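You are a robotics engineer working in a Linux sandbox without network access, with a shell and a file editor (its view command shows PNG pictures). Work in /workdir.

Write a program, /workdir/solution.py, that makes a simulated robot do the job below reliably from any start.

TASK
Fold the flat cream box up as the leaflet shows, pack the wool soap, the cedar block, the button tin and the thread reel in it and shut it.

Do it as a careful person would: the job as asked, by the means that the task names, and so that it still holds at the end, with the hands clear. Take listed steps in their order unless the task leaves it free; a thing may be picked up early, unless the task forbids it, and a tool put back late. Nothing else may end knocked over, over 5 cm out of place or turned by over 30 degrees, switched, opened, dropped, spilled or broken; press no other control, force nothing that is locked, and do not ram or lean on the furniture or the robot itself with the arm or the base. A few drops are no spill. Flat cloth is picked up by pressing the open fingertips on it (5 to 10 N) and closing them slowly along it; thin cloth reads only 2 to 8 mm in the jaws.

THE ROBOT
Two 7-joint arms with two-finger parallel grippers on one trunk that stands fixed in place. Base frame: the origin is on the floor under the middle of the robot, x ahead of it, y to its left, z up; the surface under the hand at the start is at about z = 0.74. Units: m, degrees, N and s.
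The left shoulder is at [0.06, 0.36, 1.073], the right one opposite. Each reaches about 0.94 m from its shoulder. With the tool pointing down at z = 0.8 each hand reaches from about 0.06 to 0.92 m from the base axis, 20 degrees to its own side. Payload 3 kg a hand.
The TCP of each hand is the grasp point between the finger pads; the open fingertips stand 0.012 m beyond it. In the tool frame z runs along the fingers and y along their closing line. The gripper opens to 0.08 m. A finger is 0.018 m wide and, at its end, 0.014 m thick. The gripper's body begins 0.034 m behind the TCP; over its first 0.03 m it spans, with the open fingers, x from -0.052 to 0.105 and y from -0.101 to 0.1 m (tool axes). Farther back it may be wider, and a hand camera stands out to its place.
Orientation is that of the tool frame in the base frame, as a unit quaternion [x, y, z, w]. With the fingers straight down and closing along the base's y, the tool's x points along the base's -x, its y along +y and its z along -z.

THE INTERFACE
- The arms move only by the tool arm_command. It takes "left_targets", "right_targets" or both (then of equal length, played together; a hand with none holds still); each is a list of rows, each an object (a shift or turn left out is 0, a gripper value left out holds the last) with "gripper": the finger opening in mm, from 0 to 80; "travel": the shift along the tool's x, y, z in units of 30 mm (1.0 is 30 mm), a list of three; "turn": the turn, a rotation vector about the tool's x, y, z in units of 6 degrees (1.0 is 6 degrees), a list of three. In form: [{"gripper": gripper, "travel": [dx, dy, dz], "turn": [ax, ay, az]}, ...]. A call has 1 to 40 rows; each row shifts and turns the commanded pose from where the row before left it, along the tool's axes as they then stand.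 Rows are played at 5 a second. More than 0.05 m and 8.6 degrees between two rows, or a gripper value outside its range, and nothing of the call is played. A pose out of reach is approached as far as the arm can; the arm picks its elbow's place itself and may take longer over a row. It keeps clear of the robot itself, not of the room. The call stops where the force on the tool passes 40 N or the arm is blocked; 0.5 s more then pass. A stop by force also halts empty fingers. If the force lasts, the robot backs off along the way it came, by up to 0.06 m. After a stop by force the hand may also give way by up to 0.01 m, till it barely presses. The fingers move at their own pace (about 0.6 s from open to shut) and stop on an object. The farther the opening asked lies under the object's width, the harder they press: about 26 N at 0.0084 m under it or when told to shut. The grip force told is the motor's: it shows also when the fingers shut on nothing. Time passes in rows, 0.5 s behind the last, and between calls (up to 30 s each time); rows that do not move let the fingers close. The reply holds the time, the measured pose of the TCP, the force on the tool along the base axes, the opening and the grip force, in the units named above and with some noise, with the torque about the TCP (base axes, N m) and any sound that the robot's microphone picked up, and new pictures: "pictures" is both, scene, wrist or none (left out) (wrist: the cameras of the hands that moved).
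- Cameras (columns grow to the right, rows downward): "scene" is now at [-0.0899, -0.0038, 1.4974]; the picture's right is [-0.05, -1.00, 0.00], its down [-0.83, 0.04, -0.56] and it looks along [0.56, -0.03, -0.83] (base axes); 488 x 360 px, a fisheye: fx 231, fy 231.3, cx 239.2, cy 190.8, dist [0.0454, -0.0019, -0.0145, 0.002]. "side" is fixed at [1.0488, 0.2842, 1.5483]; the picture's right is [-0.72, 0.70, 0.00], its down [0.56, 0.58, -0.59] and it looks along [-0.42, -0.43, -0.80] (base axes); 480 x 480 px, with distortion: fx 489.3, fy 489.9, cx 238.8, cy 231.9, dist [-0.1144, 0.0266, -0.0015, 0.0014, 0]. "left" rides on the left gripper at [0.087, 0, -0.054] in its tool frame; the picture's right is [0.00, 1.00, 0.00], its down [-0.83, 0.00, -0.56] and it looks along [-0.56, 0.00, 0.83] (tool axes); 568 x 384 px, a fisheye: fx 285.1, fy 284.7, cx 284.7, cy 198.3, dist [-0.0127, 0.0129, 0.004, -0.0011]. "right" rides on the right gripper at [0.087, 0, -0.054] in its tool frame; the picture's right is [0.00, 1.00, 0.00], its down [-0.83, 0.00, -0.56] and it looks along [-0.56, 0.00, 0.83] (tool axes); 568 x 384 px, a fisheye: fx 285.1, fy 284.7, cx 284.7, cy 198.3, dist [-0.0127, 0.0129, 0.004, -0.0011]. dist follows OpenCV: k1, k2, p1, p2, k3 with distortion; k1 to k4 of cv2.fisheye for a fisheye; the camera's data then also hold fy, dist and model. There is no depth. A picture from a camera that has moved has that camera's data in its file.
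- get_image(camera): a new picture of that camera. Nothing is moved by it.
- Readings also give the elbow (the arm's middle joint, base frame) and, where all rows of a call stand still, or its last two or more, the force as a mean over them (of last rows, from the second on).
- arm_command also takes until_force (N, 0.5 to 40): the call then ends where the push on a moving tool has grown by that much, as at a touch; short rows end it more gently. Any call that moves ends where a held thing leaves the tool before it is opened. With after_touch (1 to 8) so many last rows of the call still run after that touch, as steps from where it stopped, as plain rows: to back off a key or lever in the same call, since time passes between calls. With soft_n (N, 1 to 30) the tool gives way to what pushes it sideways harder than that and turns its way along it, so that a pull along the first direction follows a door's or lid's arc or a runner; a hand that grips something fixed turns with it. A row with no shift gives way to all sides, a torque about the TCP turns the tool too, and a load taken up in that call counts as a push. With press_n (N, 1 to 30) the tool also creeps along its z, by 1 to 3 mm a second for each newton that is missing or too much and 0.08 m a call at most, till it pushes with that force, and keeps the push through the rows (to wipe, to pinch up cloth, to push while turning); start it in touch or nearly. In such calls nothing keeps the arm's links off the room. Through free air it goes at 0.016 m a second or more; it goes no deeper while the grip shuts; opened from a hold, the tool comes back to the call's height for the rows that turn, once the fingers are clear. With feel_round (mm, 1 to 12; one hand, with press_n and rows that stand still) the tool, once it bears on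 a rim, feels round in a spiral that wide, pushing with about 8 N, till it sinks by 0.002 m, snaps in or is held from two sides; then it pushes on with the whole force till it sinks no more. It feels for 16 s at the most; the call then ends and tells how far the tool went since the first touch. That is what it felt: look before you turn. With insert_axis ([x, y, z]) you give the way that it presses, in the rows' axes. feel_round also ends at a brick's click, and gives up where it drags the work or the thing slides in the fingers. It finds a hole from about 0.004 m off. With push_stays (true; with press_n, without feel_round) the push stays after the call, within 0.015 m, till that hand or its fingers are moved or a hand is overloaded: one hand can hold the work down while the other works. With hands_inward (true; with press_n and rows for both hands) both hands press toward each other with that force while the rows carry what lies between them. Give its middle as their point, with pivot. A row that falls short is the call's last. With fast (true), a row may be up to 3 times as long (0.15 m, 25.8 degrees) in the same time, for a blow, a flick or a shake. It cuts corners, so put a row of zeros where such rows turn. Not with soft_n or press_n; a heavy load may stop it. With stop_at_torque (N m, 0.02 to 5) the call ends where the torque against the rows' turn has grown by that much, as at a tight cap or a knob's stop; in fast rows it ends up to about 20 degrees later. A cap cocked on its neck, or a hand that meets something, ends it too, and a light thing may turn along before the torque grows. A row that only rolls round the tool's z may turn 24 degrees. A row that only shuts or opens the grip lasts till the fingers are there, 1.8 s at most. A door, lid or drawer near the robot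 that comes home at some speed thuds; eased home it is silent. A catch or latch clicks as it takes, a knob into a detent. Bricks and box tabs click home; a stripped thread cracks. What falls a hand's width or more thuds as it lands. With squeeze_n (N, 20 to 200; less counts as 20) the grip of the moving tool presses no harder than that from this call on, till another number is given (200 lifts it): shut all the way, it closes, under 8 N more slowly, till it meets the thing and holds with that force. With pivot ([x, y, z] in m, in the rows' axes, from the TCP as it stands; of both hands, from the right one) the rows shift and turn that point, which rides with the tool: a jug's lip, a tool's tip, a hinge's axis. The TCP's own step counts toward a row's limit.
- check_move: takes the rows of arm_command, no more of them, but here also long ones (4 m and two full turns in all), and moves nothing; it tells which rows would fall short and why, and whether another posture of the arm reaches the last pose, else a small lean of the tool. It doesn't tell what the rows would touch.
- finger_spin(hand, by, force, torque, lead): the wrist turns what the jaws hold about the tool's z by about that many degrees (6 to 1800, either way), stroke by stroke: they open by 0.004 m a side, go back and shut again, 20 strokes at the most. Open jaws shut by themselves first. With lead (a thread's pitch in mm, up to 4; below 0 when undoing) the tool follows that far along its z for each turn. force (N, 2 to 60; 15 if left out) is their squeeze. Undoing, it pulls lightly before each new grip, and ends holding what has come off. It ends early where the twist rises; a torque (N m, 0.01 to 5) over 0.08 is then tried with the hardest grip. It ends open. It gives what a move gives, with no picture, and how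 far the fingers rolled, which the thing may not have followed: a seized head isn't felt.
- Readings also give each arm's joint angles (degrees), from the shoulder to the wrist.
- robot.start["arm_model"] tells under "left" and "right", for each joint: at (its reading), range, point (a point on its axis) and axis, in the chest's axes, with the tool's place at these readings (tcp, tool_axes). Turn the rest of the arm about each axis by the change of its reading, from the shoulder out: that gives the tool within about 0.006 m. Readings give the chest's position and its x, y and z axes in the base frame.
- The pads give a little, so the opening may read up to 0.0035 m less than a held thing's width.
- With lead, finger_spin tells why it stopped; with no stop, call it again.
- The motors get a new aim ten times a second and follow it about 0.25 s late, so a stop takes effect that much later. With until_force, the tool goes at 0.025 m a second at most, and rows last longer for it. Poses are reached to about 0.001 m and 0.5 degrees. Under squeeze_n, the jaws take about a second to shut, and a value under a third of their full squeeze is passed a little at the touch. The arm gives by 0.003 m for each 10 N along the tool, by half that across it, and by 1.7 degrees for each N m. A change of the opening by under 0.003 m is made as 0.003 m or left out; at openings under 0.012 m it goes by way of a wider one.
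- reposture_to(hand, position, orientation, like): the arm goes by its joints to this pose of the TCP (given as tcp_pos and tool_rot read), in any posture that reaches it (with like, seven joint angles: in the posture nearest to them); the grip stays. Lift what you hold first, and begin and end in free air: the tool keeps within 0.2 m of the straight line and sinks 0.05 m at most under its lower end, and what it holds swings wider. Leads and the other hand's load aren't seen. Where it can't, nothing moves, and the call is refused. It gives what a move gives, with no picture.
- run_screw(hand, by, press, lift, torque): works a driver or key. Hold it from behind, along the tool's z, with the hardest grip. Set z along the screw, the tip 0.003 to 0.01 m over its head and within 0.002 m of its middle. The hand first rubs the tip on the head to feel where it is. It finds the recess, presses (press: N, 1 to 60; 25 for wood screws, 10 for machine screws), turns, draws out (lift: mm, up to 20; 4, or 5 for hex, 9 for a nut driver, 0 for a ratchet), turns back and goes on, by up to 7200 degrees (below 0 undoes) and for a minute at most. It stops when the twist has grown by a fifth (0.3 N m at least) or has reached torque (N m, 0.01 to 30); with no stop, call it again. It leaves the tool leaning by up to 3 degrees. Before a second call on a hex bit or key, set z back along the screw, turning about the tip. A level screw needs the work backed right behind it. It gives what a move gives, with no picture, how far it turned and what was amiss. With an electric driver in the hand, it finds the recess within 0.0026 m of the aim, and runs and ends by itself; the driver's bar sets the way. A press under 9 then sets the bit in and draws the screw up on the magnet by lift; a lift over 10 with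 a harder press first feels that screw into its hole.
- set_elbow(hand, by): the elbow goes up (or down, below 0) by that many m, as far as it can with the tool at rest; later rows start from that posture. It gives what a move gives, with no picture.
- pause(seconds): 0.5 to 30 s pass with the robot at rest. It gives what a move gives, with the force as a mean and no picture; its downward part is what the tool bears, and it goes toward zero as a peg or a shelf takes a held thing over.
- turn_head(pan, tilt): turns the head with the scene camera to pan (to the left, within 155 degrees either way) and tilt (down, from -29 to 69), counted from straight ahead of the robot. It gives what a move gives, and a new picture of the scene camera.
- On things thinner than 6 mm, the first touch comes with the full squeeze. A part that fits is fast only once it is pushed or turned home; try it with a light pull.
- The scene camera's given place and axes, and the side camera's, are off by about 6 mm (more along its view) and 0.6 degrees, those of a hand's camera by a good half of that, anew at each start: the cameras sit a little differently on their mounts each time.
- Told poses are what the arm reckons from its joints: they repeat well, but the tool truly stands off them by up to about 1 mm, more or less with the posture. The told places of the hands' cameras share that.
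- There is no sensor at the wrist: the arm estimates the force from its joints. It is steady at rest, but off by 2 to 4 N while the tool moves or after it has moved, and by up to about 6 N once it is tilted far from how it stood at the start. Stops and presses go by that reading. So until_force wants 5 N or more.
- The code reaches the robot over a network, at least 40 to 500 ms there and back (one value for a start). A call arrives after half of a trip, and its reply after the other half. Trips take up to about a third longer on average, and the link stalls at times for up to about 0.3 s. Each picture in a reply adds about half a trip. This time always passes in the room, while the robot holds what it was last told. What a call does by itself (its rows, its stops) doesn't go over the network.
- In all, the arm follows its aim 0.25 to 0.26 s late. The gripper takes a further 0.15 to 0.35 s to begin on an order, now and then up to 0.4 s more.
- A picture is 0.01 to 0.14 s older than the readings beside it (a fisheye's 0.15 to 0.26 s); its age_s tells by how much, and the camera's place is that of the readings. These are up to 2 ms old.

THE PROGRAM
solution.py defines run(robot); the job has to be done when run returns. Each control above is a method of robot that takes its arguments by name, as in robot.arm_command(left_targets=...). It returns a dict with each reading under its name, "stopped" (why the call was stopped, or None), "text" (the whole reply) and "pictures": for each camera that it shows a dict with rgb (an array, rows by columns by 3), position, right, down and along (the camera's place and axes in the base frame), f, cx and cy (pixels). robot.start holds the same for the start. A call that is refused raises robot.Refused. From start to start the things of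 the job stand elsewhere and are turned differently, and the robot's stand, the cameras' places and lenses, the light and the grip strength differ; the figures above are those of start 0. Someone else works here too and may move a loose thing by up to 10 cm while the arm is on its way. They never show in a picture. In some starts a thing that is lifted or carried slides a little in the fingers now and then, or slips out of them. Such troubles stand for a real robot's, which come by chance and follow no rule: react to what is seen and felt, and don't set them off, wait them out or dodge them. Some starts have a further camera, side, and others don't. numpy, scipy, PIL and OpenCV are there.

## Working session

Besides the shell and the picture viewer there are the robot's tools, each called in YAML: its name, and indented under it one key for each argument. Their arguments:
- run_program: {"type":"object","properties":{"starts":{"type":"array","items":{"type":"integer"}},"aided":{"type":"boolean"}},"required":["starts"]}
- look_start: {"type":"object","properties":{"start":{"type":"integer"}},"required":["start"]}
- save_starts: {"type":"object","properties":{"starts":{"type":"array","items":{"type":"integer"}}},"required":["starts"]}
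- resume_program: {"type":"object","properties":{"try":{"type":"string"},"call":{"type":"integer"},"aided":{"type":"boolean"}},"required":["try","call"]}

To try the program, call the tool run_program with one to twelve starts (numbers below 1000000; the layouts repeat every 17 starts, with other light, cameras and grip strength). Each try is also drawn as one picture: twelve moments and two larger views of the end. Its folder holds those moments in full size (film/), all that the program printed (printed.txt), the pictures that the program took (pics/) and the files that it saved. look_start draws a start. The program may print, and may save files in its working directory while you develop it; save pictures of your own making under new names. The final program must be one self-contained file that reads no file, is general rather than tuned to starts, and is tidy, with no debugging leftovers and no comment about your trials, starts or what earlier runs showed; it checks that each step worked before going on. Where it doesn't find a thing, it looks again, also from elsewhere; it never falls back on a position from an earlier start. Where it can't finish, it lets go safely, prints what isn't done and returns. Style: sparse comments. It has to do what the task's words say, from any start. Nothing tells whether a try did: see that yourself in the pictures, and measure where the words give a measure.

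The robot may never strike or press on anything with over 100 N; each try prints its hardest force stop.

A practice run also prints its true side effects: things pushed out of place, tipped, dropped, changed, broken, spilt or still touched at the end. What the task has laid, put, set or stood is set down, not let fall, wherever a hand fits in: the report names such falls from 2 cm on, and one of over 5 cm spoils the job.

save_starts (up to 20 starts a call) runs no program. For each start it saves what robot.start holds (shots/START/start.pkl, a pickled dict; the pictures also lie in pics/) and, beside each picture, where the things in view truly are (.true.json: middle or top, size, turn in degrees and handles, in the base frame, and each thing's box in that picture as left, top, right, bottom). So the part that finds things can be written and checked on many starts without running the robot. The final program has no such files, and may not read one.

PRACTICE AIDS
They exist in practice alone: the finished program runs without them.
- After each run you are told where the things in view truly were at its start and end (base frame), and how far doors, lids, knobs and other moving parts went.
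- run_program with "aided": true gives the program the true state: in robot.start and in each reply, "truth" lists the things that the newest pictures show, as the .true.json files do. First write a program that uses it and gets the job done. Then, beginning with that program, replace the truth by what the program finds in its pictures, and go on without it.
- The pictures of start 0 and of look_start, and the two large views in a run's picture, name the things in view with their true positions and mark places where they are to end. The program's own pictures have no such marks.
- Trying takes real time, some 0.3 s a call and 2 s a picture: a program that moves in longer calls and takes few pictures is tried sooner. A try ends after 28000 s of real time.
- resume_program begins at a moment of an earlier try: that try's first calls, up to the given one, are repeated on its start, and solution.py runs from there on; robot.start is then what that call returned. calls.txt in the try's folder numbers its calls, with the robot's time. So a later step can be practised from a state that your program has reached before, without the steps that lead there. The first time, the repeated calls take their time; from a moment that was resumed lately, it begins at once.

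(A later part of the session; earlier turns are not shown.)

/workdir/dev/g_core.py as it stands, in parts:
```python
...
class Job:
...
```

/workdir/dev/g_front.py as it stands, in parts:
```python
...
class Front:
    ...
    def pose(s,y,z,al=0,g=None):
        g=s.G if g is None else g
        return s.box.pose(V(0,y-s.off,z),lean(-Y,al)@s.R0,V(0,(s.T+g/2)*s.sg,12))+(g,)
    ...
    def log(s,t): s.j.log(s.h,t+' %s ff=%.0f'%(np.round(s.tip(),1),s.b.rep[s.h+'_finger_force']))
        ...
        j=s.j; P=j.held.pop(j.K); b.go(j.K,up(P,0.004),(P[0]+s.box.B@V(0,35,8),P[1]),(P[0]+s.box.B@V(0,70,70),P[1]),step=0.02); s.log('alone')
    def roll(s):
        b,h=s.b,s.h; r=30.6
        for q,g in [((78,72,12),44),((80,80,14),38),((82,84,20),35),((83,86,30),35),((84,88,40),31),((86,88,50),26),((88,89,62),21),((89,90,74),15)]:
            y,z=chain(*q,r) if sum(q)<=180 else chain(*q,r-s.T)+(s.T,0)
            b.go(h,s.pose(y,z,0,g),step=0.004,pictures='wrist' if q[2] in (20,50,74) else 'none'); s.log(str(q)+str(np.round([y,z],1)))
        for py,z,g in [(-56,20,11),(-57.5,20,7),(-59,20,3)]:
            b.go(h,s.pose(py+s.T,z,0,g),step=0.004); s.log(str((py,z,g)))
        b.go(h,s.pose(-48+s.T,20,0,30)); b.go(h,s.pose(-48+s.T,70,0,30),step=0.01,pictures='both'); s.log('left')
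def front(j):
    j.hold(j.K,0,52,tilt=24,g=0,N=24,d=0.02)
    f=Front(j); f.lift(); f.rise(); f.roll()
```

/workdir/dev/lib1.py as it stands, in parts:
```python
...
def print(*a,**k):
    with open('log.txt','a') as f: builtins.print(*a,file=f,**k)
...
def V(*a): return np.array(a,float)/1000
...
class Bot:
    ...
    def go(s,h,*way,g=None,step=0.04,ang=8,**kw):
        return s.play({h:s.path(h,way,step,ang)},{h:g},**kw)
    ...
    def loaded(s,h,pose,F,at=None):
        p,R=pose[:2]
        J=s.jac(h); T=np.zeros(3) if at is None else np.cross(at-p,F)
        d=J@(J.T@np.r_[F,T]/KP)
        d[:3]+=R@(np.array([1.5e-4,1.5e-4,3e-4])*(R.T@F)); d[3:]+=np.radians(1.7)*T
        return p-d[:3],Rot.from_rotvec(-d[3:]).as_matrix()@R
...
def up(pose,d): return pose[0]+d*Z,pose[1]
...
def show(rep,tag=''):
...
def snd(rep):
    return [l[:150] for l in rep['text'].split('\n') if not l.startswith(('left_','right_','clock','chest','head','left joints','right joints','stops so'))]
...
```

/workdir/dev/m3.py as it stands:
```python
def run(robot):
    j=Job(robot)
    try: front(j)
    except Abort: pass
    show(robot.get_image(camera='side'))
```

View /workdir/start0/pics/000_side.png

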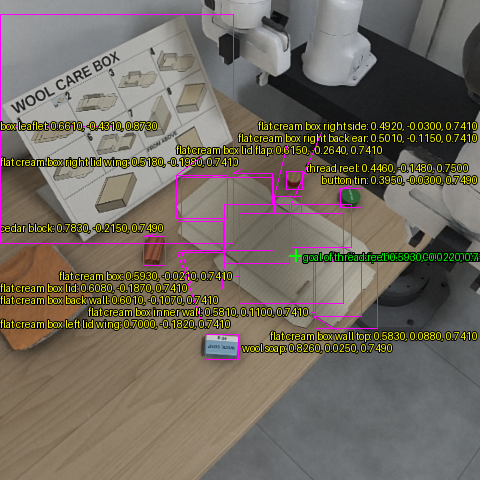

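```bash
cd /workdir; python3 dev/mont.py runs/063_start0 '*_left.png' 3 0.9; cat dev/mont.py; cat dev/cam.py
```

```text
import sys,cv2,numpy as np,glob,os
# usage: mont.py run pattern [cols] [scale] [from] [to]
run=sorted(glob.glob('/workdir/runs/%s*'%sys.argv[1]))[0] if sys.argv[1]!='last' else sorted(glob.glob('/workdir/runs/*'),key=os.path.getmtime)[-1]
fs=sorted(sum([glob.glob(run+'/'+('' if '/' in p else 'pics/')+p) for p in sys.argv[2].split(',')],[]))
fs=[f for f in fs if f.endswith('png') and not os.path.basename(f).startswith('000_')]
cols=int(sys.argv[3]) if len(sys.argv)>3 else 3
sc=float(sys.argv[4]) if len(sys.argv)>4 else 1
if len(sys.argv)>5: fs=fs[int(sys.argv[5]):int(sys.argv[6]) if len(sys.argv)>6 else None]
ims=[cv2.imread(f) for f in fs]
H=max(i.shape[0] for i in ims); Wd=max(i.shape[1] for i in ims)
out=[]
for f,i in zip(fs,ims):
    c=np.zeros((H,Wd,3),np.uint8); c[:i.shape[0],:i.shape[1]]=i
    c=cv2.resize(c,None,fx=sc,fy=sc,interpolation=cv2.INTER_CUBIC if sc>1 else cv2.INTER_AREA)
    cv2.putText(c,os.path.basename(f)[:-4],(5,18),0,0.6,(0,0,255),2); out.append(c)
while len(out)%cols: out.append(np.zeros_like(out[0]))
cv2.imwrite('/workdir/view/m.png',np.vstack([np.hstack(out[i:i+cols]) for i in range(0,len(out),cols)]))
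print(run,len(fs))
import numpy as np, cv2, json
def load(path):
    c=json.load(open(path.replace('.png','.json')))
    c={k:(np.array(v) if isinstance(v,list) else v) for k,v in c.items()}
    c['rgb']=cv2.imread(path)[...,::-1].copy()
    return c
def project(c,P):
    d=np.asarray(P,float)-c['position']
    x,y,z=d@c['right'],d@c['down'],d@c['along']
    k=c['dist']
    if c['model']=='fisheye':
        r=np.hypot(x,y)+1e-12; t=np.arctan2(r,z); t2=t*t
        s=t*(1+t2*(k[0]+t2*(k[1]+t2*(k[2]+t2*k[3]))))/r
        u,v=x*s,y*s
    else:
        a,b=x/z,y/z; r2=a*a+b*b; s=1+r2*(k[0]+r2*(k[1]+r2*k[4]))
        u=a*s+2*k[2]*a*b+k[3]*(r2+2*a*a); v=b*s+k[2]*(r2+2*b*b)+2*k[3]*a*b
    return np.stack([c['cx']+c['f']*u,c['cy']+c['fy']*v],-1)
def ortho(c,o,ex,ey,xr,yr,res):
    xs=np.arange(xr[0],xr[1],res); ys=np.arange(yr[0],yr[1],res)
    P=np.asarray(o)+xs[None,:,None]*np.asarray(ex)+ys[:,None,None]*np.asarray(ey)
    uv=project(c,P).astype(np.float32)
    return cv2.remap(c['rgb'],uv[...,0],uv[...,1],cv2.INTER_CUBIC)Traceback (most recent call last):
  File "/workdir/dev/mont.py", line 3, in <module>
    run=sorted(glob.glob('/workdir/runs/%s*'%sys.argv[1]))[0] if sys.argv[1]!='last' else sorted(glob.glob('/workdir/runs/*'),key=os.path.getmtime)[-1]
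        ~~~~~~~~~~~~~~~~~~~~~~~~~~~~~~~~~~~~~~~~~~~~~~~~~~^^^
IndexError: list index out of range
```

View /workdir/view/m.png

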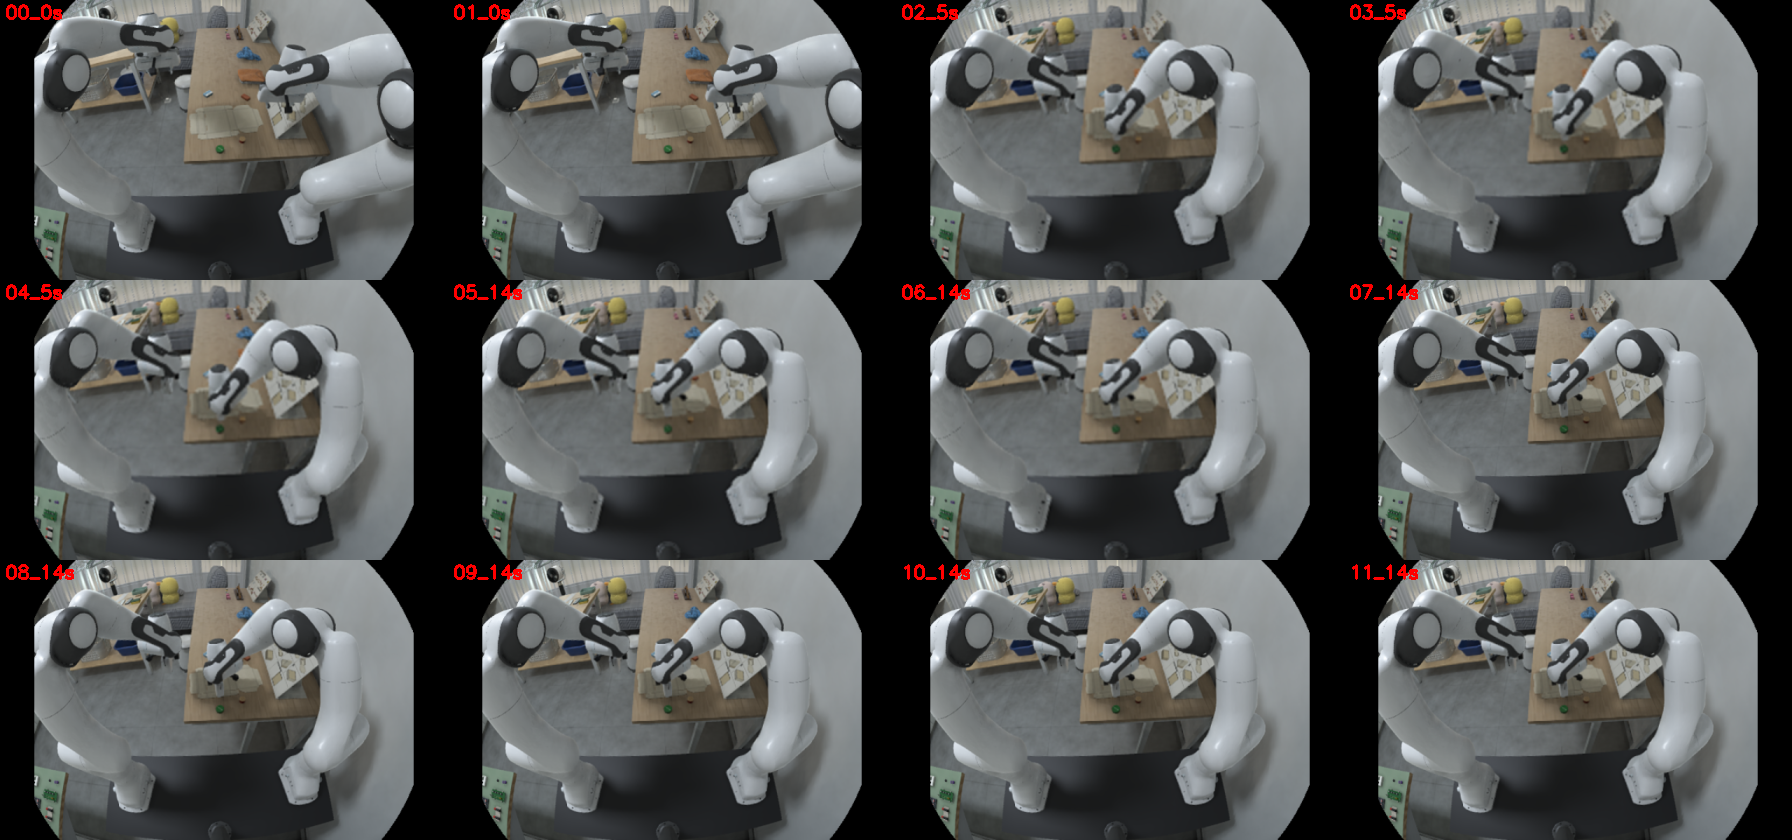

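```bash
cd /workdir; python3 dev/mont.py 063 '09*_left.png,10*_left.png,11*_left.png' 3 0.9
```

```text
/workdir/runs/063_start0 6
```

View /workdir/view/m.png

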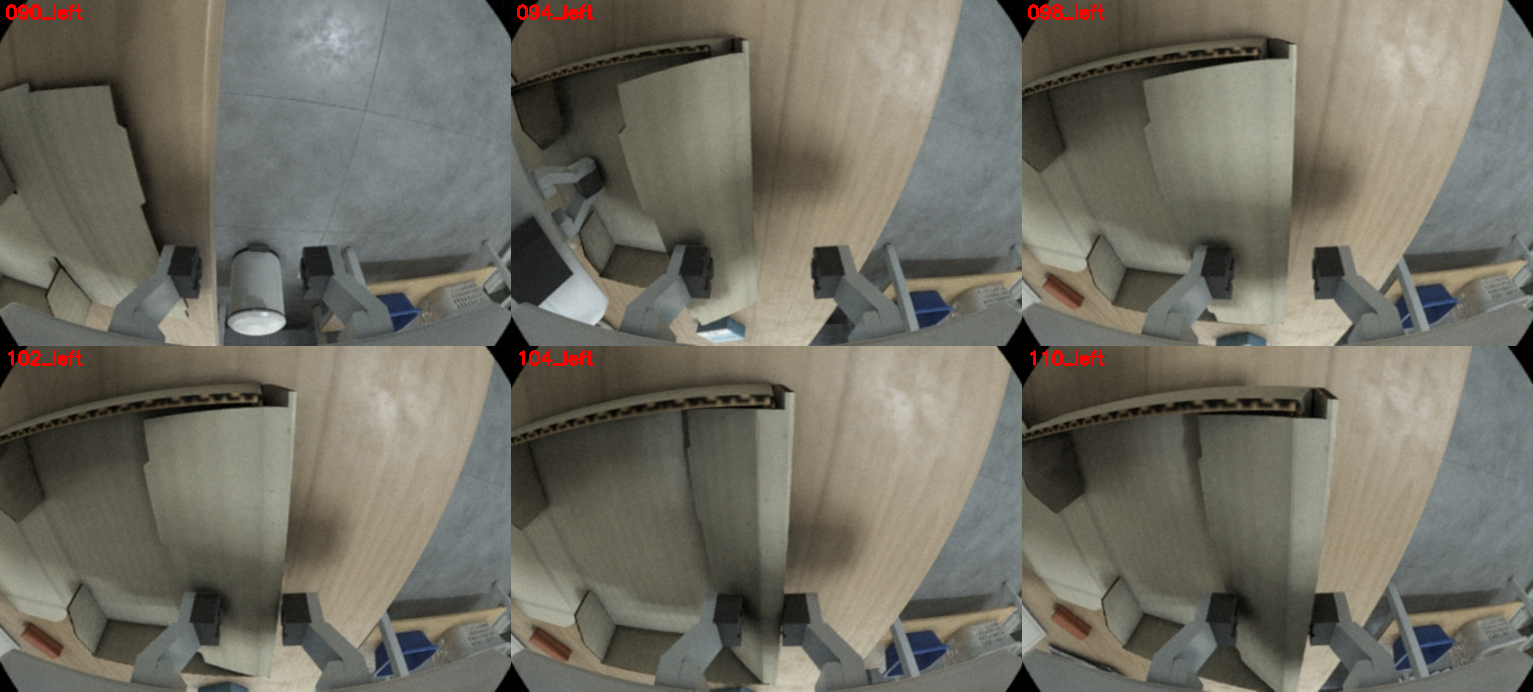

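```bash
cd /workdir/dev; python3 - <<'E'
s=open('g_front.py').read()
a=s.index('    def roll(s):'); z=s.index('def front(j):')
s=s[:a]+'''    def pads(s,yi,z,yo):
        return s.pose(yi+s.T,z,0,yi-yo)
    def roll(s):
        b,h=s.b,s.h
        for q in [(-51,54,-92),(-46,47,-85),(-43,41,-80),(-42,33,-76),(-42,26,-73),(-42,19,-70),(-42,13,-70),(-42,8,-70),(-47,8,-69),(-52,8,-68),(-57,8,-67),(-60,8,-65),(-62,8,-62)]:
            b.go(h,s.pads(*q),step=0.004,pictures='wrist' if q[1] in (26,13) or q[0] in (-52,-62) else 'none'); s.log(str(q))
        b.go(h,s.pads(-50,8,-75),s.pads(-50,8,-75),pictures='wrist'); s.log('open')
        b.go(h,s.pads(-25,8,-85),s.pads(-25,8,-85),s.pads(-25,70,-85),step=0.01,pictures='both'); s.log('left')
'''+s[z:]
open('g_front.py','w').write(s)
open('m4.py','w').write('''def run(robot):
    j=Job(robot)
    try:
        f=Front(j); f.roll()
    except Abort: pass
    show(robot.get_image(camera='side'))
''')
E
./mk lib1.py g_core.py g_fold.py g_front.py m4.py; sed -n 70,72p ../runs/063_start0/calls.txt
```

```text
70 179.6 s arm_command
71 181.7 s arm_command
72 182.9 s arm_command
```

resume_program:
  try: "063_start0"
  call: 71
  aided: true

```text
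start 0: the program ran to its end; ended at 196 s after 12 calls; force stops 0; side effects: care box front is still touched; care box inner is still touched; picture: runs/064_start0/film.png
truly, at the start (base frame, m): flat cream box middle [0.593, -0.021, 0.741], turned -175.0 degrees; wool soap middle [0.826, 0.025, 0.749], turned -48.0 degrees; flat cream box inside top [0.593, -0.022, 0.743], turned -175.0 degrees; cedar block middle [0.783, -0.215, 0.749], turned -140.0 degrees; button tin middle [0.395, -0.03, 0.749], turned 49.0 degrees; thread reel middle [0.446, -0.148, 0.75], turned 32.0 degrees; flat cream box right lid wing middle [0.518, -0.198, 0.741], turned to 0.0 degrees (shut 90.0, open 0.0); flat cream box lid flap middle [0.615, -0.264, 0.741], turned to 0.0 degrees (shut 90.0, open 0.0); box leaflet middle [0.661, -0.431, 0.873], turned -180.0 degrees; flat cream box lid middle [0.608, -0.187, 0.741], turned to -0.0 degrees (shut 90.0, open 0.0); flat cream box right back ear middle [0.501, -0.115, 0.741], turned to 0.0 degrees (shut 90.0, open 0.0); flat cream box back wall middle [0.601, -0.107, 0.741], turned to -0.0 degrees (shut 90.0, open 0.0); flat cream box inner wall middle [0.581, 0.11, 0.741], turned to 0.0 degrees (shut 90.0, open 0.0); flat cream box left lid wing middle [0.7, -0.182, 0.741], turned to 0.0 degrees (shut 90.0, open 0.0); flat cream box right side middle [0.492, -0.03, 0.741], turned to 0.0 degrees (shut 90.0, open 0.0); flat cream box wall top middle [0.583, 0.088, 0.741], turned to -0.0 degrees (shut 90.0, open 0.0)
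truly, at the end (base frame, m): flat cream box middle [0.6, -0.021, 0.742], turned -174.0 degrees; wool soap middle [0.826, 0.025, 0.749], turned -48.0 degrees; flat cream box inside top [0.6, -0.023, 0.743], turned -174.0 degrees; cedar block middle [0.783, -0.215, 0.749], turned -140.0 degrees; button tin middle [0.395, -0.03, 0.749], turned 49.0 degrees; thread reel middle [0.446, -0.148, 0.75], turned 32.0 degrees; flat cream box front wall middle [0.592, 0.045, 0.761], turned to 90.0 degrees (shut 90.0, open 0.0); flat cream box inner wall middle [0.593, 0.038, 0.763], turned to 107.5 degrees (shut 90.0, open 0.0); flat cream box wall top middle [0.593, 0.041, 0.782], turned to 72.8 degrees (shut 90.0, open 0.0); flat cream box right front ear middle [0.536, 0.035, 0.761], turned to 89.5 degrees (shut 90.0, open 0.0); flat cream box left front ear middle [0.65, 0.048, 0.762], turned to 89.5 degrees (shut 90.0, open 0.0); flat cream box back wall middle [0.609, -0.107, 0.742], turned to -0.0 degrees (shut 90.0, open 0.0); flat cream box lid middle [0.618, -0.188, 0.742], turned to 0.0 degrees (shut 90.0, open 0.0); flat cream box right back ear middle [0.548, -0.091, 0.761], turned to 88.3 degrees (shut 90.0, open 0.0); flat cream box right side middle [0.519, -0.03, 0.761], turned to 90.4 degrees (shut 90.0, open 0.0); flat cream box left side middle [0.681, -0.013, 0.761], turned to 88.0 degrees (shut 90.0, open 0.0)
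truly, parts that move: flat cream box right lid wing turns from 90 (shut) to 0 (open) degrees: 0 at the start, 0 to 0 on the way, 0 at the end; flat cream box lid flap turns from 90 (shut) to 0 (open) degrees: 0 at the start, 0 to 0 on the way, 0 at the end; flat cream box lid turns from 90 (shut) to 0 (open) degrees: -0 at the start, -0 to 0.1 on the way, 0 at the end; flat cream box right back ear turns from 90 (shut) to 0 (open) degrees: 0 at the start, 0 to 88.5 on the way, 88.3 at the end; flat cream box back wall turns from 90 (shut) to 0 (open) degrees: -0 at the start, -0 to -0 on the way, -0 at the end; flat cream box inner wall turns from 90 (shut) to 0 (open) degrees: 0 at the start, -0.2 to 107.6 on the way, 107.5 at the end; flat cream box left lid wing turns from 90 (shut) to 0 (open) degrees: 0 at the start, 0 to 0.1 on the way, 0.1 at the end; flat cream box right side turns from 90 (shut) to 0 (open) degrees: 0 at the start, 0 to 90.5 on the way, 90.4 at the end
```

```bash
cd /workdir; dev/lg "" 300 | sed -e 's/Lbe=[0-9.]*, //; s/Rbe=[0-9.]*, //'
```

```text
(-51, 54, -92) [-38.   53.6] ff=0 t=183.2 l[ -0.2 -71.2  53.7] F=[0.2 0.2 3.5] g=40.9  | 0.599, -0.022 -174.0, Lfe=88.5, Rfe=89.0, Rside=90.4, front=81.2, inner=10.1, top=71.4
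(-46, 47, -85) [-33.3  46.3] ff=0 t=184.5 l[ -0.3 -65.1  46.3] F=[ 0.4 -1.8  3.5] g=38.1  | 0.599, -0.022 -174.0, Lfe=88.9, Rfe=89.2, Rside=90.4, front=84.5, inner=10.1, top=80.0
(-43, 41, -80) [-29.2  41.5] ff=0 t=185.6 l[ -0.1 -61.   41.5] F=[1.6 0.9 4.2] g=38.1  | 0.599, -0.022 -174.0, Lfe=93.9, Rfe=89.5, Rside=90.4, front=89.9, inner=9.2, top=83.8
(-42, 33, -76) [-29.3  34.2] ff=0 t=186.8 l[ -0.4 -59.   34.3] F=[ 4.1 -0.2  8.1] g=33.9  | 0.599, -0.022 -174.0, Lfe=94.0, Lside=90.7, Rfe=90.0, Rside=90.4, front=90.6, inner=12.4, top=98.3
(-42, 26, -73) [-28.3  28.7] ff=0 t=188.4 l[ -1.  -56.7  28.6] F=[-0.3 -0.1  8.6] g=31.1  | 0.599, -0.021 -174.0, Lfe=92.9, Lside=90.7, Rfe=90.2, Rside=90.4, front=90.8, inner=24.4, top=98.8
(-42, 19, -70) [-27.6  20.1] ff=2 t=190.0 l[ -0.4 -54.7  20.2] F=[0.6 1.  5.4] g=28.7  | 0.599, -0.02 -174.0, Lfe=91.5, Lside=90.7, Rfe=90.0, Rside=90.5, front=90.6, inner=37.0, top=98.6
(-42, 13, -70) [-28.6  14. ] ff=2 t=191.0 l[ -1.  -55.9  14.1] F=[ 0.5 -0.9  6.5] g=29.0  | 0.599, -0.019 -174.0, Lfe=90.8, Lside=90.7, Rfe=90.0, Rside=90.5, front=90.6, inner=44.4, top=98.5
(-42, 8, -70) [-29.2   6.9] ff=3 t=192.2 l[ -0.4 -56.5   7.1] F=[ 1.3 -1.7  4.7] g=29.0  | 0.599, -0.018 -174.0, Lfe=90.0, Lside=90.7, Rfe=90.0, Rside=90.5, front=90.6, inner=49.4, top=98.2
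(-47, 8, -69) [-33.4   6.6] ff=8 t=193.6 l[ -0.5 -58.3   6.6] F=[2.7 0.2 0.6] g=24.1  | 0.599, -0.019 -174.0, Lfe=89.4, Lside=90.7, Rfe=89.4, Rside=90.5, front=88.3, inner=60.1, top=97.0
(-52, 8, -68) [-39.1   6.4] ff=9 t=194.9 l[ -0.2 -60.8   6.4] F=[ 0.   0.3 -0.5] g=17.8  | 0.599, -0.02 -174.0, Lfe=89.4, Lside=88.0, Rfe=89.4, Rside=90.4, front=88.4, inner=88.8, top=78.6
STOP stopped in row 1 (left hand): the held thing left the tool; the commanded pose is now the measured one []
 | 0.6, -0.022 -174.0, Lfe=89.5, Lside=88.0, Rfe=89.5, Rside=90.4, front=90.0, inner=107.5, top=72.7
```

```bash
cd /workdir; cat runs/064_start0/calls.txt | tail -14; ls runs/064_start0 runs/064_start0/pics | tail -30; python3 dev/mont.py 064 '*_left.png' 3 1 -3
```

```text
70 179.6 s arm_command
71 181.7 s arm_command
72 183.2 s arm_command
73 184.5 s arm_command
74 185.6 s arm_command
75 186.8 s arm_command
76 188.4 s arm_command
77 190.0 s arm_command
78 191.0 s arm_command
79 192.2 s arm_command
80 193.6 s arm_command
81 194.9 s arm_command
82 196.0 s arm_command
83 196.1 s get_image
runs/064_start0:
calls.txt
film
film.png
log.txt
pics
printed.txt
solution.py

runs/064_start0/pics:
103_left.json
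103_left.png
105_left.json
105_left.png
108_left.json
108_left.png
111_side.json
111_side.png
/workdir/runs/064_start0 3
```

View /workdir/view/m.png

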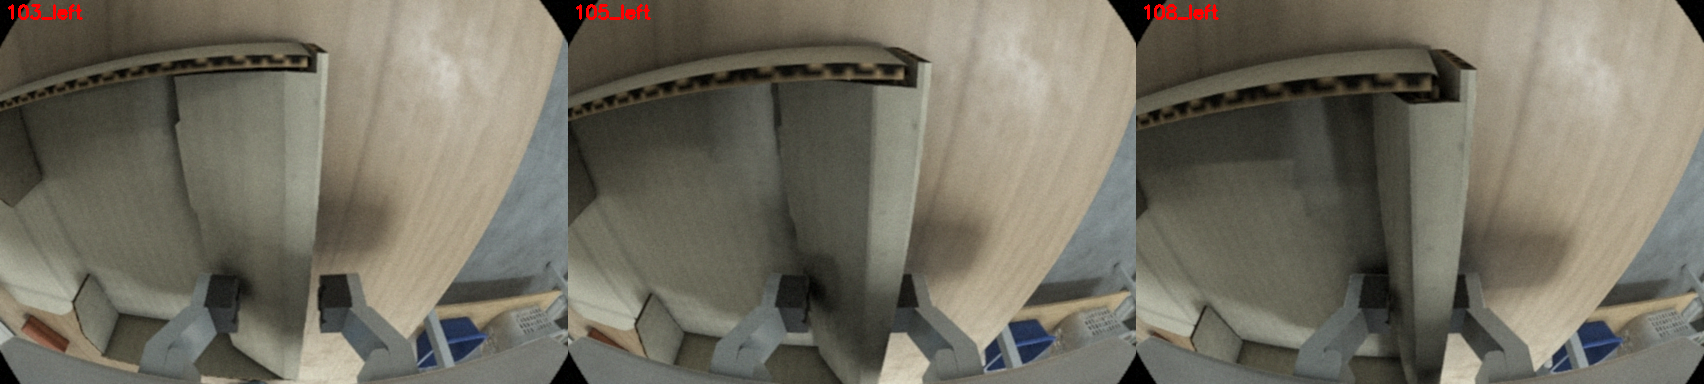

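```bash
cd /workdir/dev; cat > m4.py <<'E'
def run(robot):
    j=Job(robot); b=j.b
    s=Front(j); h=s.h
    def tr(*a,**k):
        try: b.go(h,*a,**k)
        except Abort: print(snd(b.rep))
    for q in [(-57,8,-67),(-60,8,-65),(-62,8,-62)]:
        tr(s.pads(*q),step=0.004); s.log(str(q))
    tr(s.pads(-50,8,-75),s.pads(-50,8,-75),pictures='wrist'); s.log('open')
    tr(s.pads(-25,8,-85),s.pads(-25,8,-85),s.pads(-25,70,-85),step=0.01,pictures='both'); s.log('left')
    P=s.pose(-63+6.4,41,0,0); P=j.box.pose(V(0,-63,43),s.R0,V(0,0,12))
    tr(up(P,0.03),g=0); tr(up(P,0.003))
    for N in (5,10,15,20):
        tr(b.loaded(h,P,N*Z),step=0.003); s.log('press')
    tr(up(P,0.04),pictures='wrist'); s.log('up')
    show(robot.get_image(camera='side'))
E
./mk lib1.py g_core.py g_fold.py g_front.py m4.py
```

```text
(no output)
```

resume_program:
  try: "064_start0"
  call: 81
  aided: true

```text
start 0: the program ran to its end; ended at 209 s after 13 calls; force stops 0; side effects: none; picture: runs/065_start0/film.png
truly, at the start (base frame, m): flat cream box middle [0.593, -0.021, 0.741], turned -175.0 degrees; wool soap middle [0.826, 0.025, 0.749], turned -48.0 degrees; flat cream box inside top [0.593, -0.022, 0.743], turned -175.0 degrees; cedar block middle [0.783, -0.215, 0.749], turned -140.0 degrees; button tin middle [0.395, -0.03, 0.749], turned 49.0 degrees; thread reel middle [0.446, -0.148, 0.75], turned 32.0 degrees; flat cream box right lid wing middle [0.518, -0.198, 0.741], turned to 0.0 degrees (shut 90.0, open 0.0); flat cream box lid flap middle [0.615, -0.264, 0.741], turned to 0.0 degrees (shut 90.0, open 0.0); box leaflet middle [0.661, -0.431, 0.873], turned -180.0 degrees; flat cream box lid middle [0.608, -0.187, 0.741],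 turned to -0.0 degrees (shut 90.0, open 0.0); flat cream box right back ear middle [0.501, -0.115, 0.741], turned to 0.0 degrees (shut 90.0, open 0.0); flat cream box back wall middle [0.601, -0.107, 0.741], turned to -0.0 degrees (shut 90.0, open 0.0); flat cream box inner wall middle [0.581, 0.11, 0.741], turned to 0.0 degrees (shut 90.0, open 0.0); flat cream box left lid wing middle [0.7, -0.182, 0.741], turned to 0.0 degrees (shut 90.0, open 0.0); flat cream box right side middle [0.492, -0.03, 0.741], turned to 0.0 degrees (shut 90.0, open 0.0); flat cream box wall top middle [0.583, 0.088, 0.741], turned to -0.0 degrees (shut 90.0, open 0.0)
truly, at the end (base frame, m): flat cream box middle [0.598, -0.02, 0.742], turned -174.0 degrees; wool soap middle [0.826, 0.025, 0.749], turned -48.0 degrees; flat cream box inside top [0.598, -0.022, 0.743], turned -174.0 degrees; cedar block middle [0.783, -0.215, 0.749], turned -140.0 degrees; button tin middle [0.395, -0.03, 0.749], turned 49.0 degrees; thread reel middle [0.446, -0.148, 0.75], turned 32.0 degrees; flat cream box wall top middle [0.591, 0.043, 0.781], turned to 81.4 degrees (shut 90.0, open 0.0); flat cream box inner wall middle [0.591, 0.039, 0.762], turned to 97.4 degrees (shut 90.0, open 0.0); flat cream box front wall middle [0.59, 0.047, 0.761], turned to 89.3 degrees (shut 90.0, open 0.0); flat cream box back wall middle [0.608, -0.106, 0.742], turned to -0.1 degrees (shut 90.0, open 0.0); flat cream box left front ear middle [0.648, 0.05, 0.762], turned to 89.5 degrees (shut 90.0, open 0.0); flat cream box right front ear middle [0.534, 0.037, 0.761], turned to 89.5 degrees (shut 90.0, open 0.0); flat cream box lid middle [0.617, -0.186, 0.742], turned to 0.0 degrees (shut 90.0, open 0.0); flat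 cream box right back ear middle [0.546, -0.09, 0.761], turned to 88.3 degrees (shut 90.0, open 0.0); flat cream box left back ear middle [0.665, -0.077, 0.761], turned to 87.7 degrees (shut 90.0, open 0.0); flat cream box left side middle [0.68, -0.011, 0.761], turned to 88.4 degrees (shut 90.0, open 0.0)
truly, parts that move: flat cream box right lid wing turns from 90 (shut) to 0 (open) degrees: 0 at the start, 0 to 0 on the way, 0 at the end; flat cream box lid flap turns from 90 (shut) to 0 (open) degrees: 0 at the start, 0 to 0 on the way, 0 at the end; flat cream box lid turns from 90 (shut) to 0 (open) degrees: -0 at the start, -0 to 0.1 on the way, 0 at the end; flat cream box right back ear turns from 90 (shut) to 0 (open) degrees: 0 at the start, 0 to 88.5 on the way, 88.3 at the end; flat cream box back wall turns from 90 (shut) to 0 (open) degrees: -0 at the start, -0.1 to 0.2 on the way, -0.1 at the end; flat cream box inner wall turns from 90 (shut) to 0 (open) degrees: 0 at the start, 0 to 108.3 on the way, 97.4 at the end; flat cream box left lid wing turns from 90 (shut) to 0 (open) degrees: 0 at the start, 0 to 0 on the way, 0 at the end; flat cream box right side turns from 90 (shut) to 0 (open) degrees: 0 at the start, 0 to 90.5 on the way, 90.4 at the end
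```

```bash
cd /workdir; dev/lg "" 300 | sed -e 's/Lbe=[0-9.]*, //; s/Rbe=[0-9.]*, //'; python3 dev/mont.py last '*_left.png' 3 1 -3
```

```text
STOP stopped in row 1 (left hand): the held thing left the tool; the commanded pose is now the measured one []
['stopped in row 1 (left hand): the held thing left the tool; the commanded pose is now the measured one']
(-57, 8, -67) [-43.8   7.7] ff=23 t=195.9 l[ -0.8 -61.3   7.8] F=[ 0.7  1.2 -0.3] g=9.5 ['stopped in row 1 (left hand): the held thing left the tool; the commanded pose is now the measured one'] | 0.6, -0.022 -174.0, Lfe=89.5, Lside=87.9, Rfe=89.5, Rside=90.4, front=89.9, inner=108.3, top=
(-60, 8, -65) [-44.7   7.7] ff=13 t=197.2 l[  0.2 -62.2   7.8] F=[ 1.3  1.  -0.2] g=9.5  | 0.599, -0.021 -174.0, Lfe=89.5, Lside=87.9, Rfe=89.5, Rside=90.4, front=89.9, inner=108.2, top=72.0
(-62, 8, -62) [-44.7   7.6] ff=26 t=198.2 l[  0.3 -62.2   7.7] F=[ 1.4  0.9 -0.3] g=9.5  | 0.599, -0.021 -174.0, Lfe=89.5, Lside=87.9, Rfe=89.5, Rside=90.4, front=89.9, inner=108.2, top=72.0
open [-36.8   7.7] ff=0 t=199.7 l[  0.3 -62.2   7.8] F=[1.5 0.7 0. ] g=25.2  | 0.599, -0.02 -174.0, Lfe=89.5, Lside=88.0, Rfe=89.5, Rside=90.4, front=89.4, inner=102.7, top=75.9
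left [-12.2  69.8] ff=0 t=202.2 l[  0.1 -55.1  70. ] F=[ 0.3  1.4 -0.7] g=60.2  | 0.599, -0.02 -174.0, Lfe=89.5, Lside=88.0, Rfe=89.5, front=89.4, inner=102.1, top=76.6
press [-50.3  42.9] ff=20 t=205.6 l[  0.  -63.1  42.9] F=[ 1.1 -0.5  3.9] g=0.0 ['heard: click, click'] | 0.599, -0.02 -174.0, Lfe=89.5, Lside=88.3, Rfe=89.5, front=89.3, inner=98.1, top=80.7
press [-50.2  42.7] ff=20 t=206.4 l[  0.  -63.   42.7] F=[ 2.2 -1.7  8.3] g=0.0  | 0.599, -0.02 -174.0, Lfe=89.6, Lside=88.3, Rfe=89.5, front=89.5, inner=98.1, top=80.7
press [-49.9  42.7] ff=20 t=207.2 l[  0.  -62.7  42.6] F=[ 4.5  0.2 12.9] g=0.0  | 0.599, -0.02 -174.0, Lfe=90.3, Lside=88.3, Rfe=89.5, front=90.0, inner=98.1, top=80.7
press [-49.7  42.5] ff=20 t=208.1 l[  0.1 -62.5  42.5] F=[ 1.8  0.1 15.1] g=0.0  | 0.599, -0.02 -174.0, Lfe=90.4, Lside=88.4, Rfe=89.6, front=90.1, inner=97.6, top=81.2
up [-50.3  83.3] ff=20 t=209.1 l[  0.4 -63.1  83.4] F=[ 1.9  1.2 -0.8] g=0.0  | 0.598, -0.02 -174.0, Lfe=89.5, Lside=88.4, Rfe=89.5, front=89.3, inner=97.4, top=81.4
 | 0.598, -0.02 -174.0, Lfe=89.5, Lside=88.4, Rfe=89.5, front=89.3, inner=97.4, top=81.4
/workdir/runs/065_start0 3
```

View /workdir/view/l1.png

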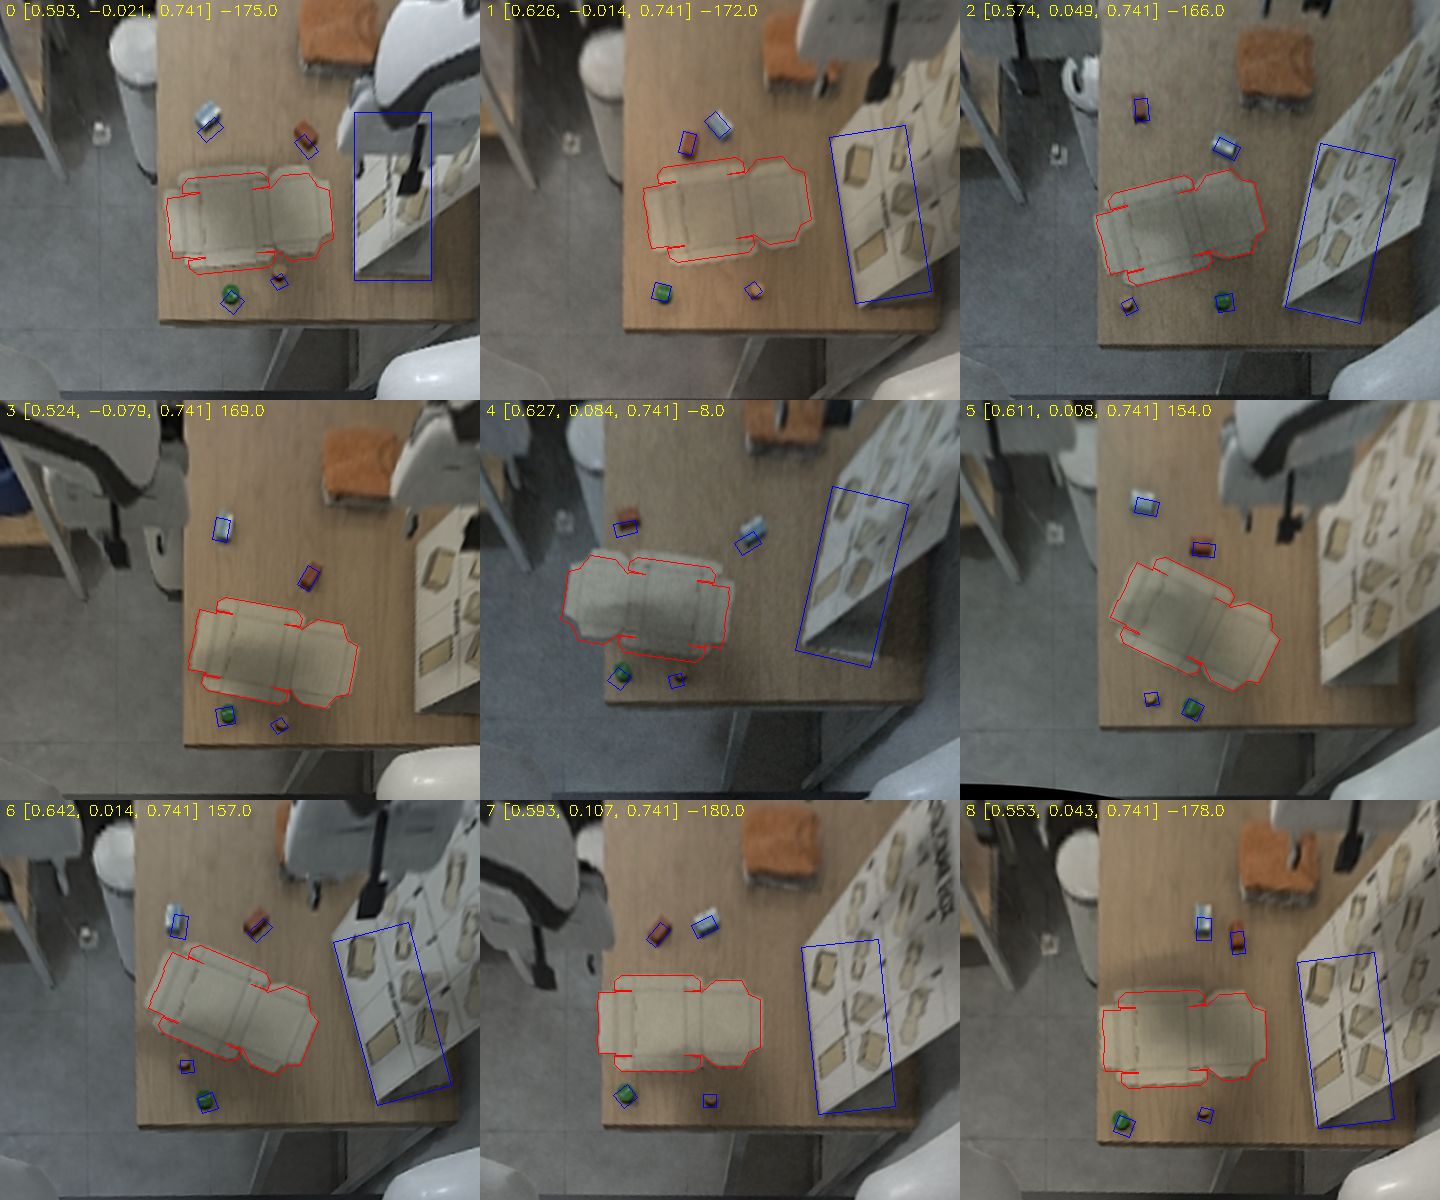

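View /workdir/view/l2.png

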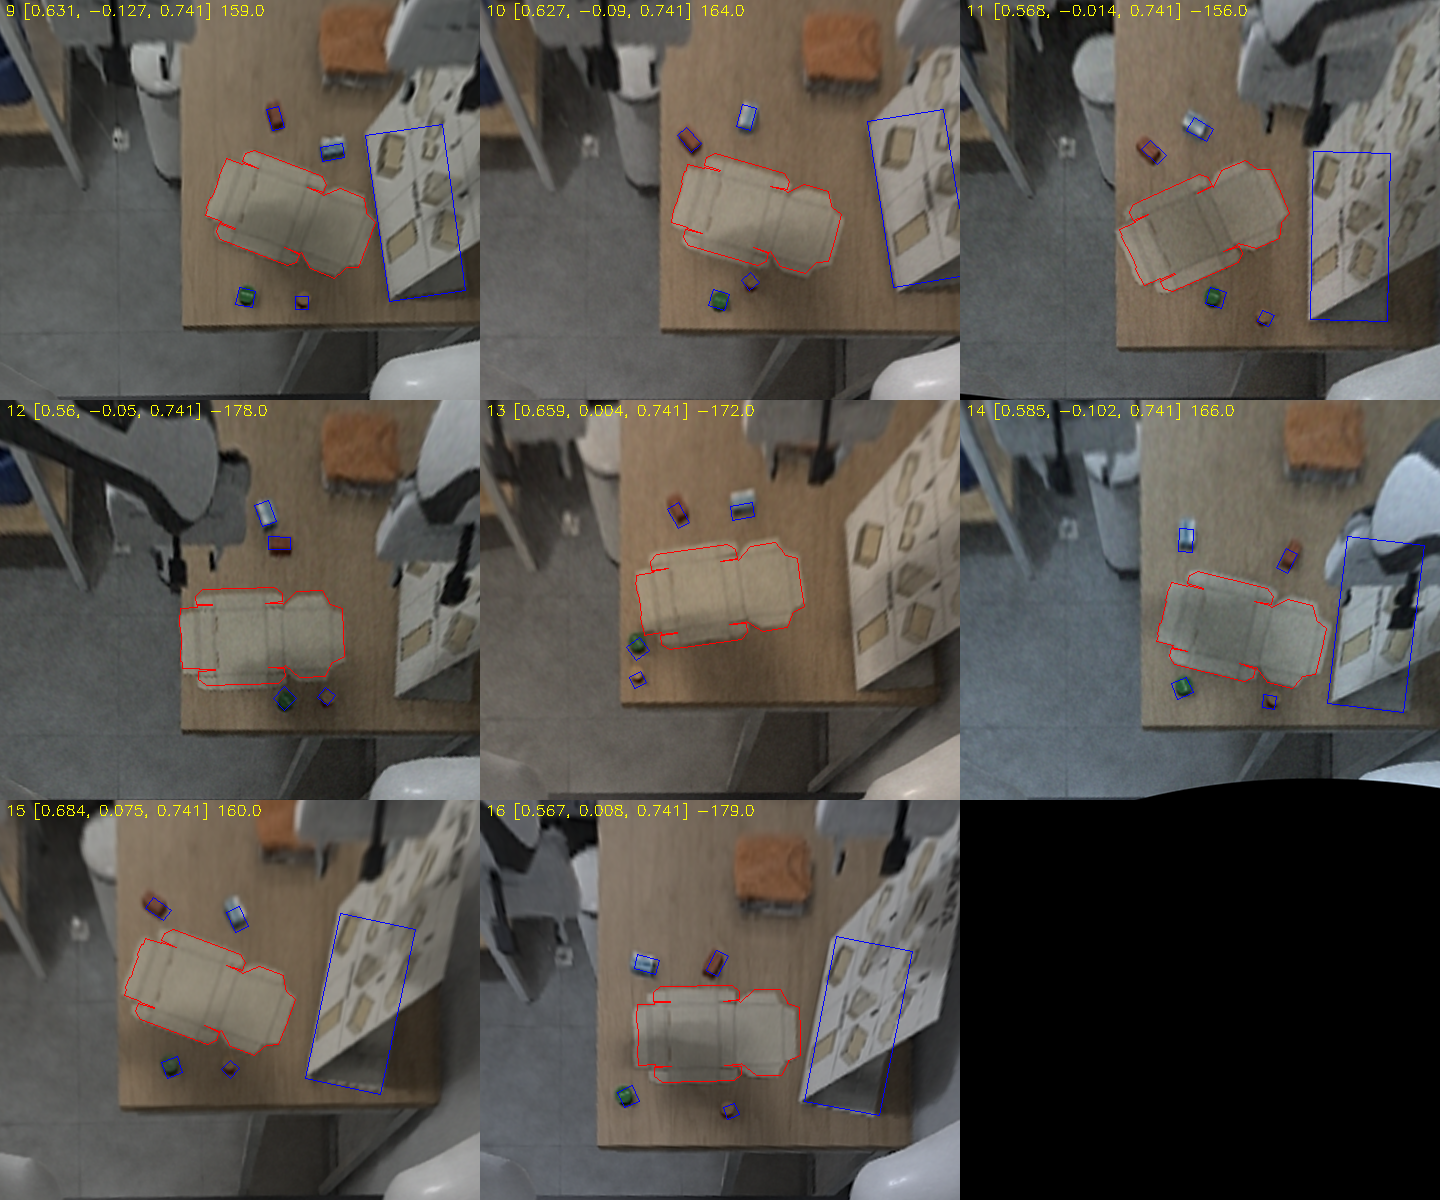

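```bash
cd /workdir; cat dev/layouts.py | head -40; cat dev/lay.py | head -30; ls shots/0 shots/0/pics
```

```text
import numpy as np, cv2, json, glob, sys
sys.path.insert(0,'/workdir/dev'); from cam import *
ims=[]
half=[(0,-148),(27,-148),(30,-151),(57,-151),(60,-148),(76,-148),(76,-105),(80,-105),(80,-66),(82,-66),(83,-108),(104,-108),(119.5,-90),(119.5,90),(104,108),(83,108),(80,66),(80,105),(77,110),(107,145),(107,209),(77,226),(72,228),(60,257),(0,257)]
out=np.array(half+[(-x,y) for x,y in half[::-1]])/1000
for s in range(17):
    T={}
    for f in glob.glob(f'shots/{s}/pics/*.true.json'):
        for t in json.load(open(f))['things']: T[t['name']]=t
    c=load(f'shots/{s}/pics/000_scene.png')
    res=0.0025
    im=ortho(c,[1.15,0.55,0.74],[0,-1,0],[-1,0,0],(0,1.2),(0,1.0),res)[...,::-1].copy()
    px=lambda P:np.stack([(0.55-P[...,1])/res,(1.15-P[...,0])/res],-1).round().astype(np.int32)
    def poly(t,pts,col):
        a=np.radians(t['yaw']); R=np.array([[np.cos(a),-np.sin(a)],[np.sin(a),np.cos(a)]])
        cv2.polylines(im,[px(pts@R.T+t['centre'][:2])],True,col,1)
    for n,t in T.items():
        if n=='flat cream box': poly(t,out,(0,0,255))
        elif 'size' in t and 'centre' in t: poly(t,np.array([(-1,-1),(1,-1),(1,1),(-1,1)])*t['size'][:2]/2,(255,0,0))
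    b=T['flat cream box']
    cv2.putText(im,f"{s} {b['centre']} {b['yaw']}",(5,15),0,0.5,(0,255,255),1)
    ims.append(im); print(s,b['centre'],b['yaw'],b['foot_top_z'],b['size'],[ (n,t['centre'],t.get('yaw')) for n,t in T.items() if 'leaf' in n], len(glob.glob(f'shots/{s}/pics/*side.png')))
ims.append(ims[0]*0)
cv2.imwrite('view/l1.png',np.vstack([np.hstack(ims[i:i+3]) for i in (0,3,6)]))
cv2.imwrite('view/l2.png',np.vstack([np.hstack(ims[i:i+3]) for i in (9,12,15)]))
LAY=[(0.593, -0.021, -175.0), (0.626, -0.014, -172.0), (0.574, 0.049, -166.0), (0.524, -0.079, 169.0), (0.627, 0.084, -8.0), (0.611, 0.008, 154.0), (0.642, 0.014, 157.0), (0.593, 0.107, -180.0), (0.553, 0.043, -178.0), (0.631, -0.127, 159.0), (0.627, -0.09, 164.0), (0.568, -0.014, -156.0), (0.56, -0.05, -178.0), (0.659, 0.004, -172.0), (0.585, -0.102, 166.0), (0.684, 0.075, 160.0), (0.567, 0.008, -179.0)]
shots/0:
pics
start.pkl

shots/0/pics:
000_left.json
000_left.png
000_left.true.json
000_right.json
000_right.png
000_right.true.json
000_scene.json
000_scene.png
000_scene.true.json
000_side.json
000_side.png
000_side.true.json
```

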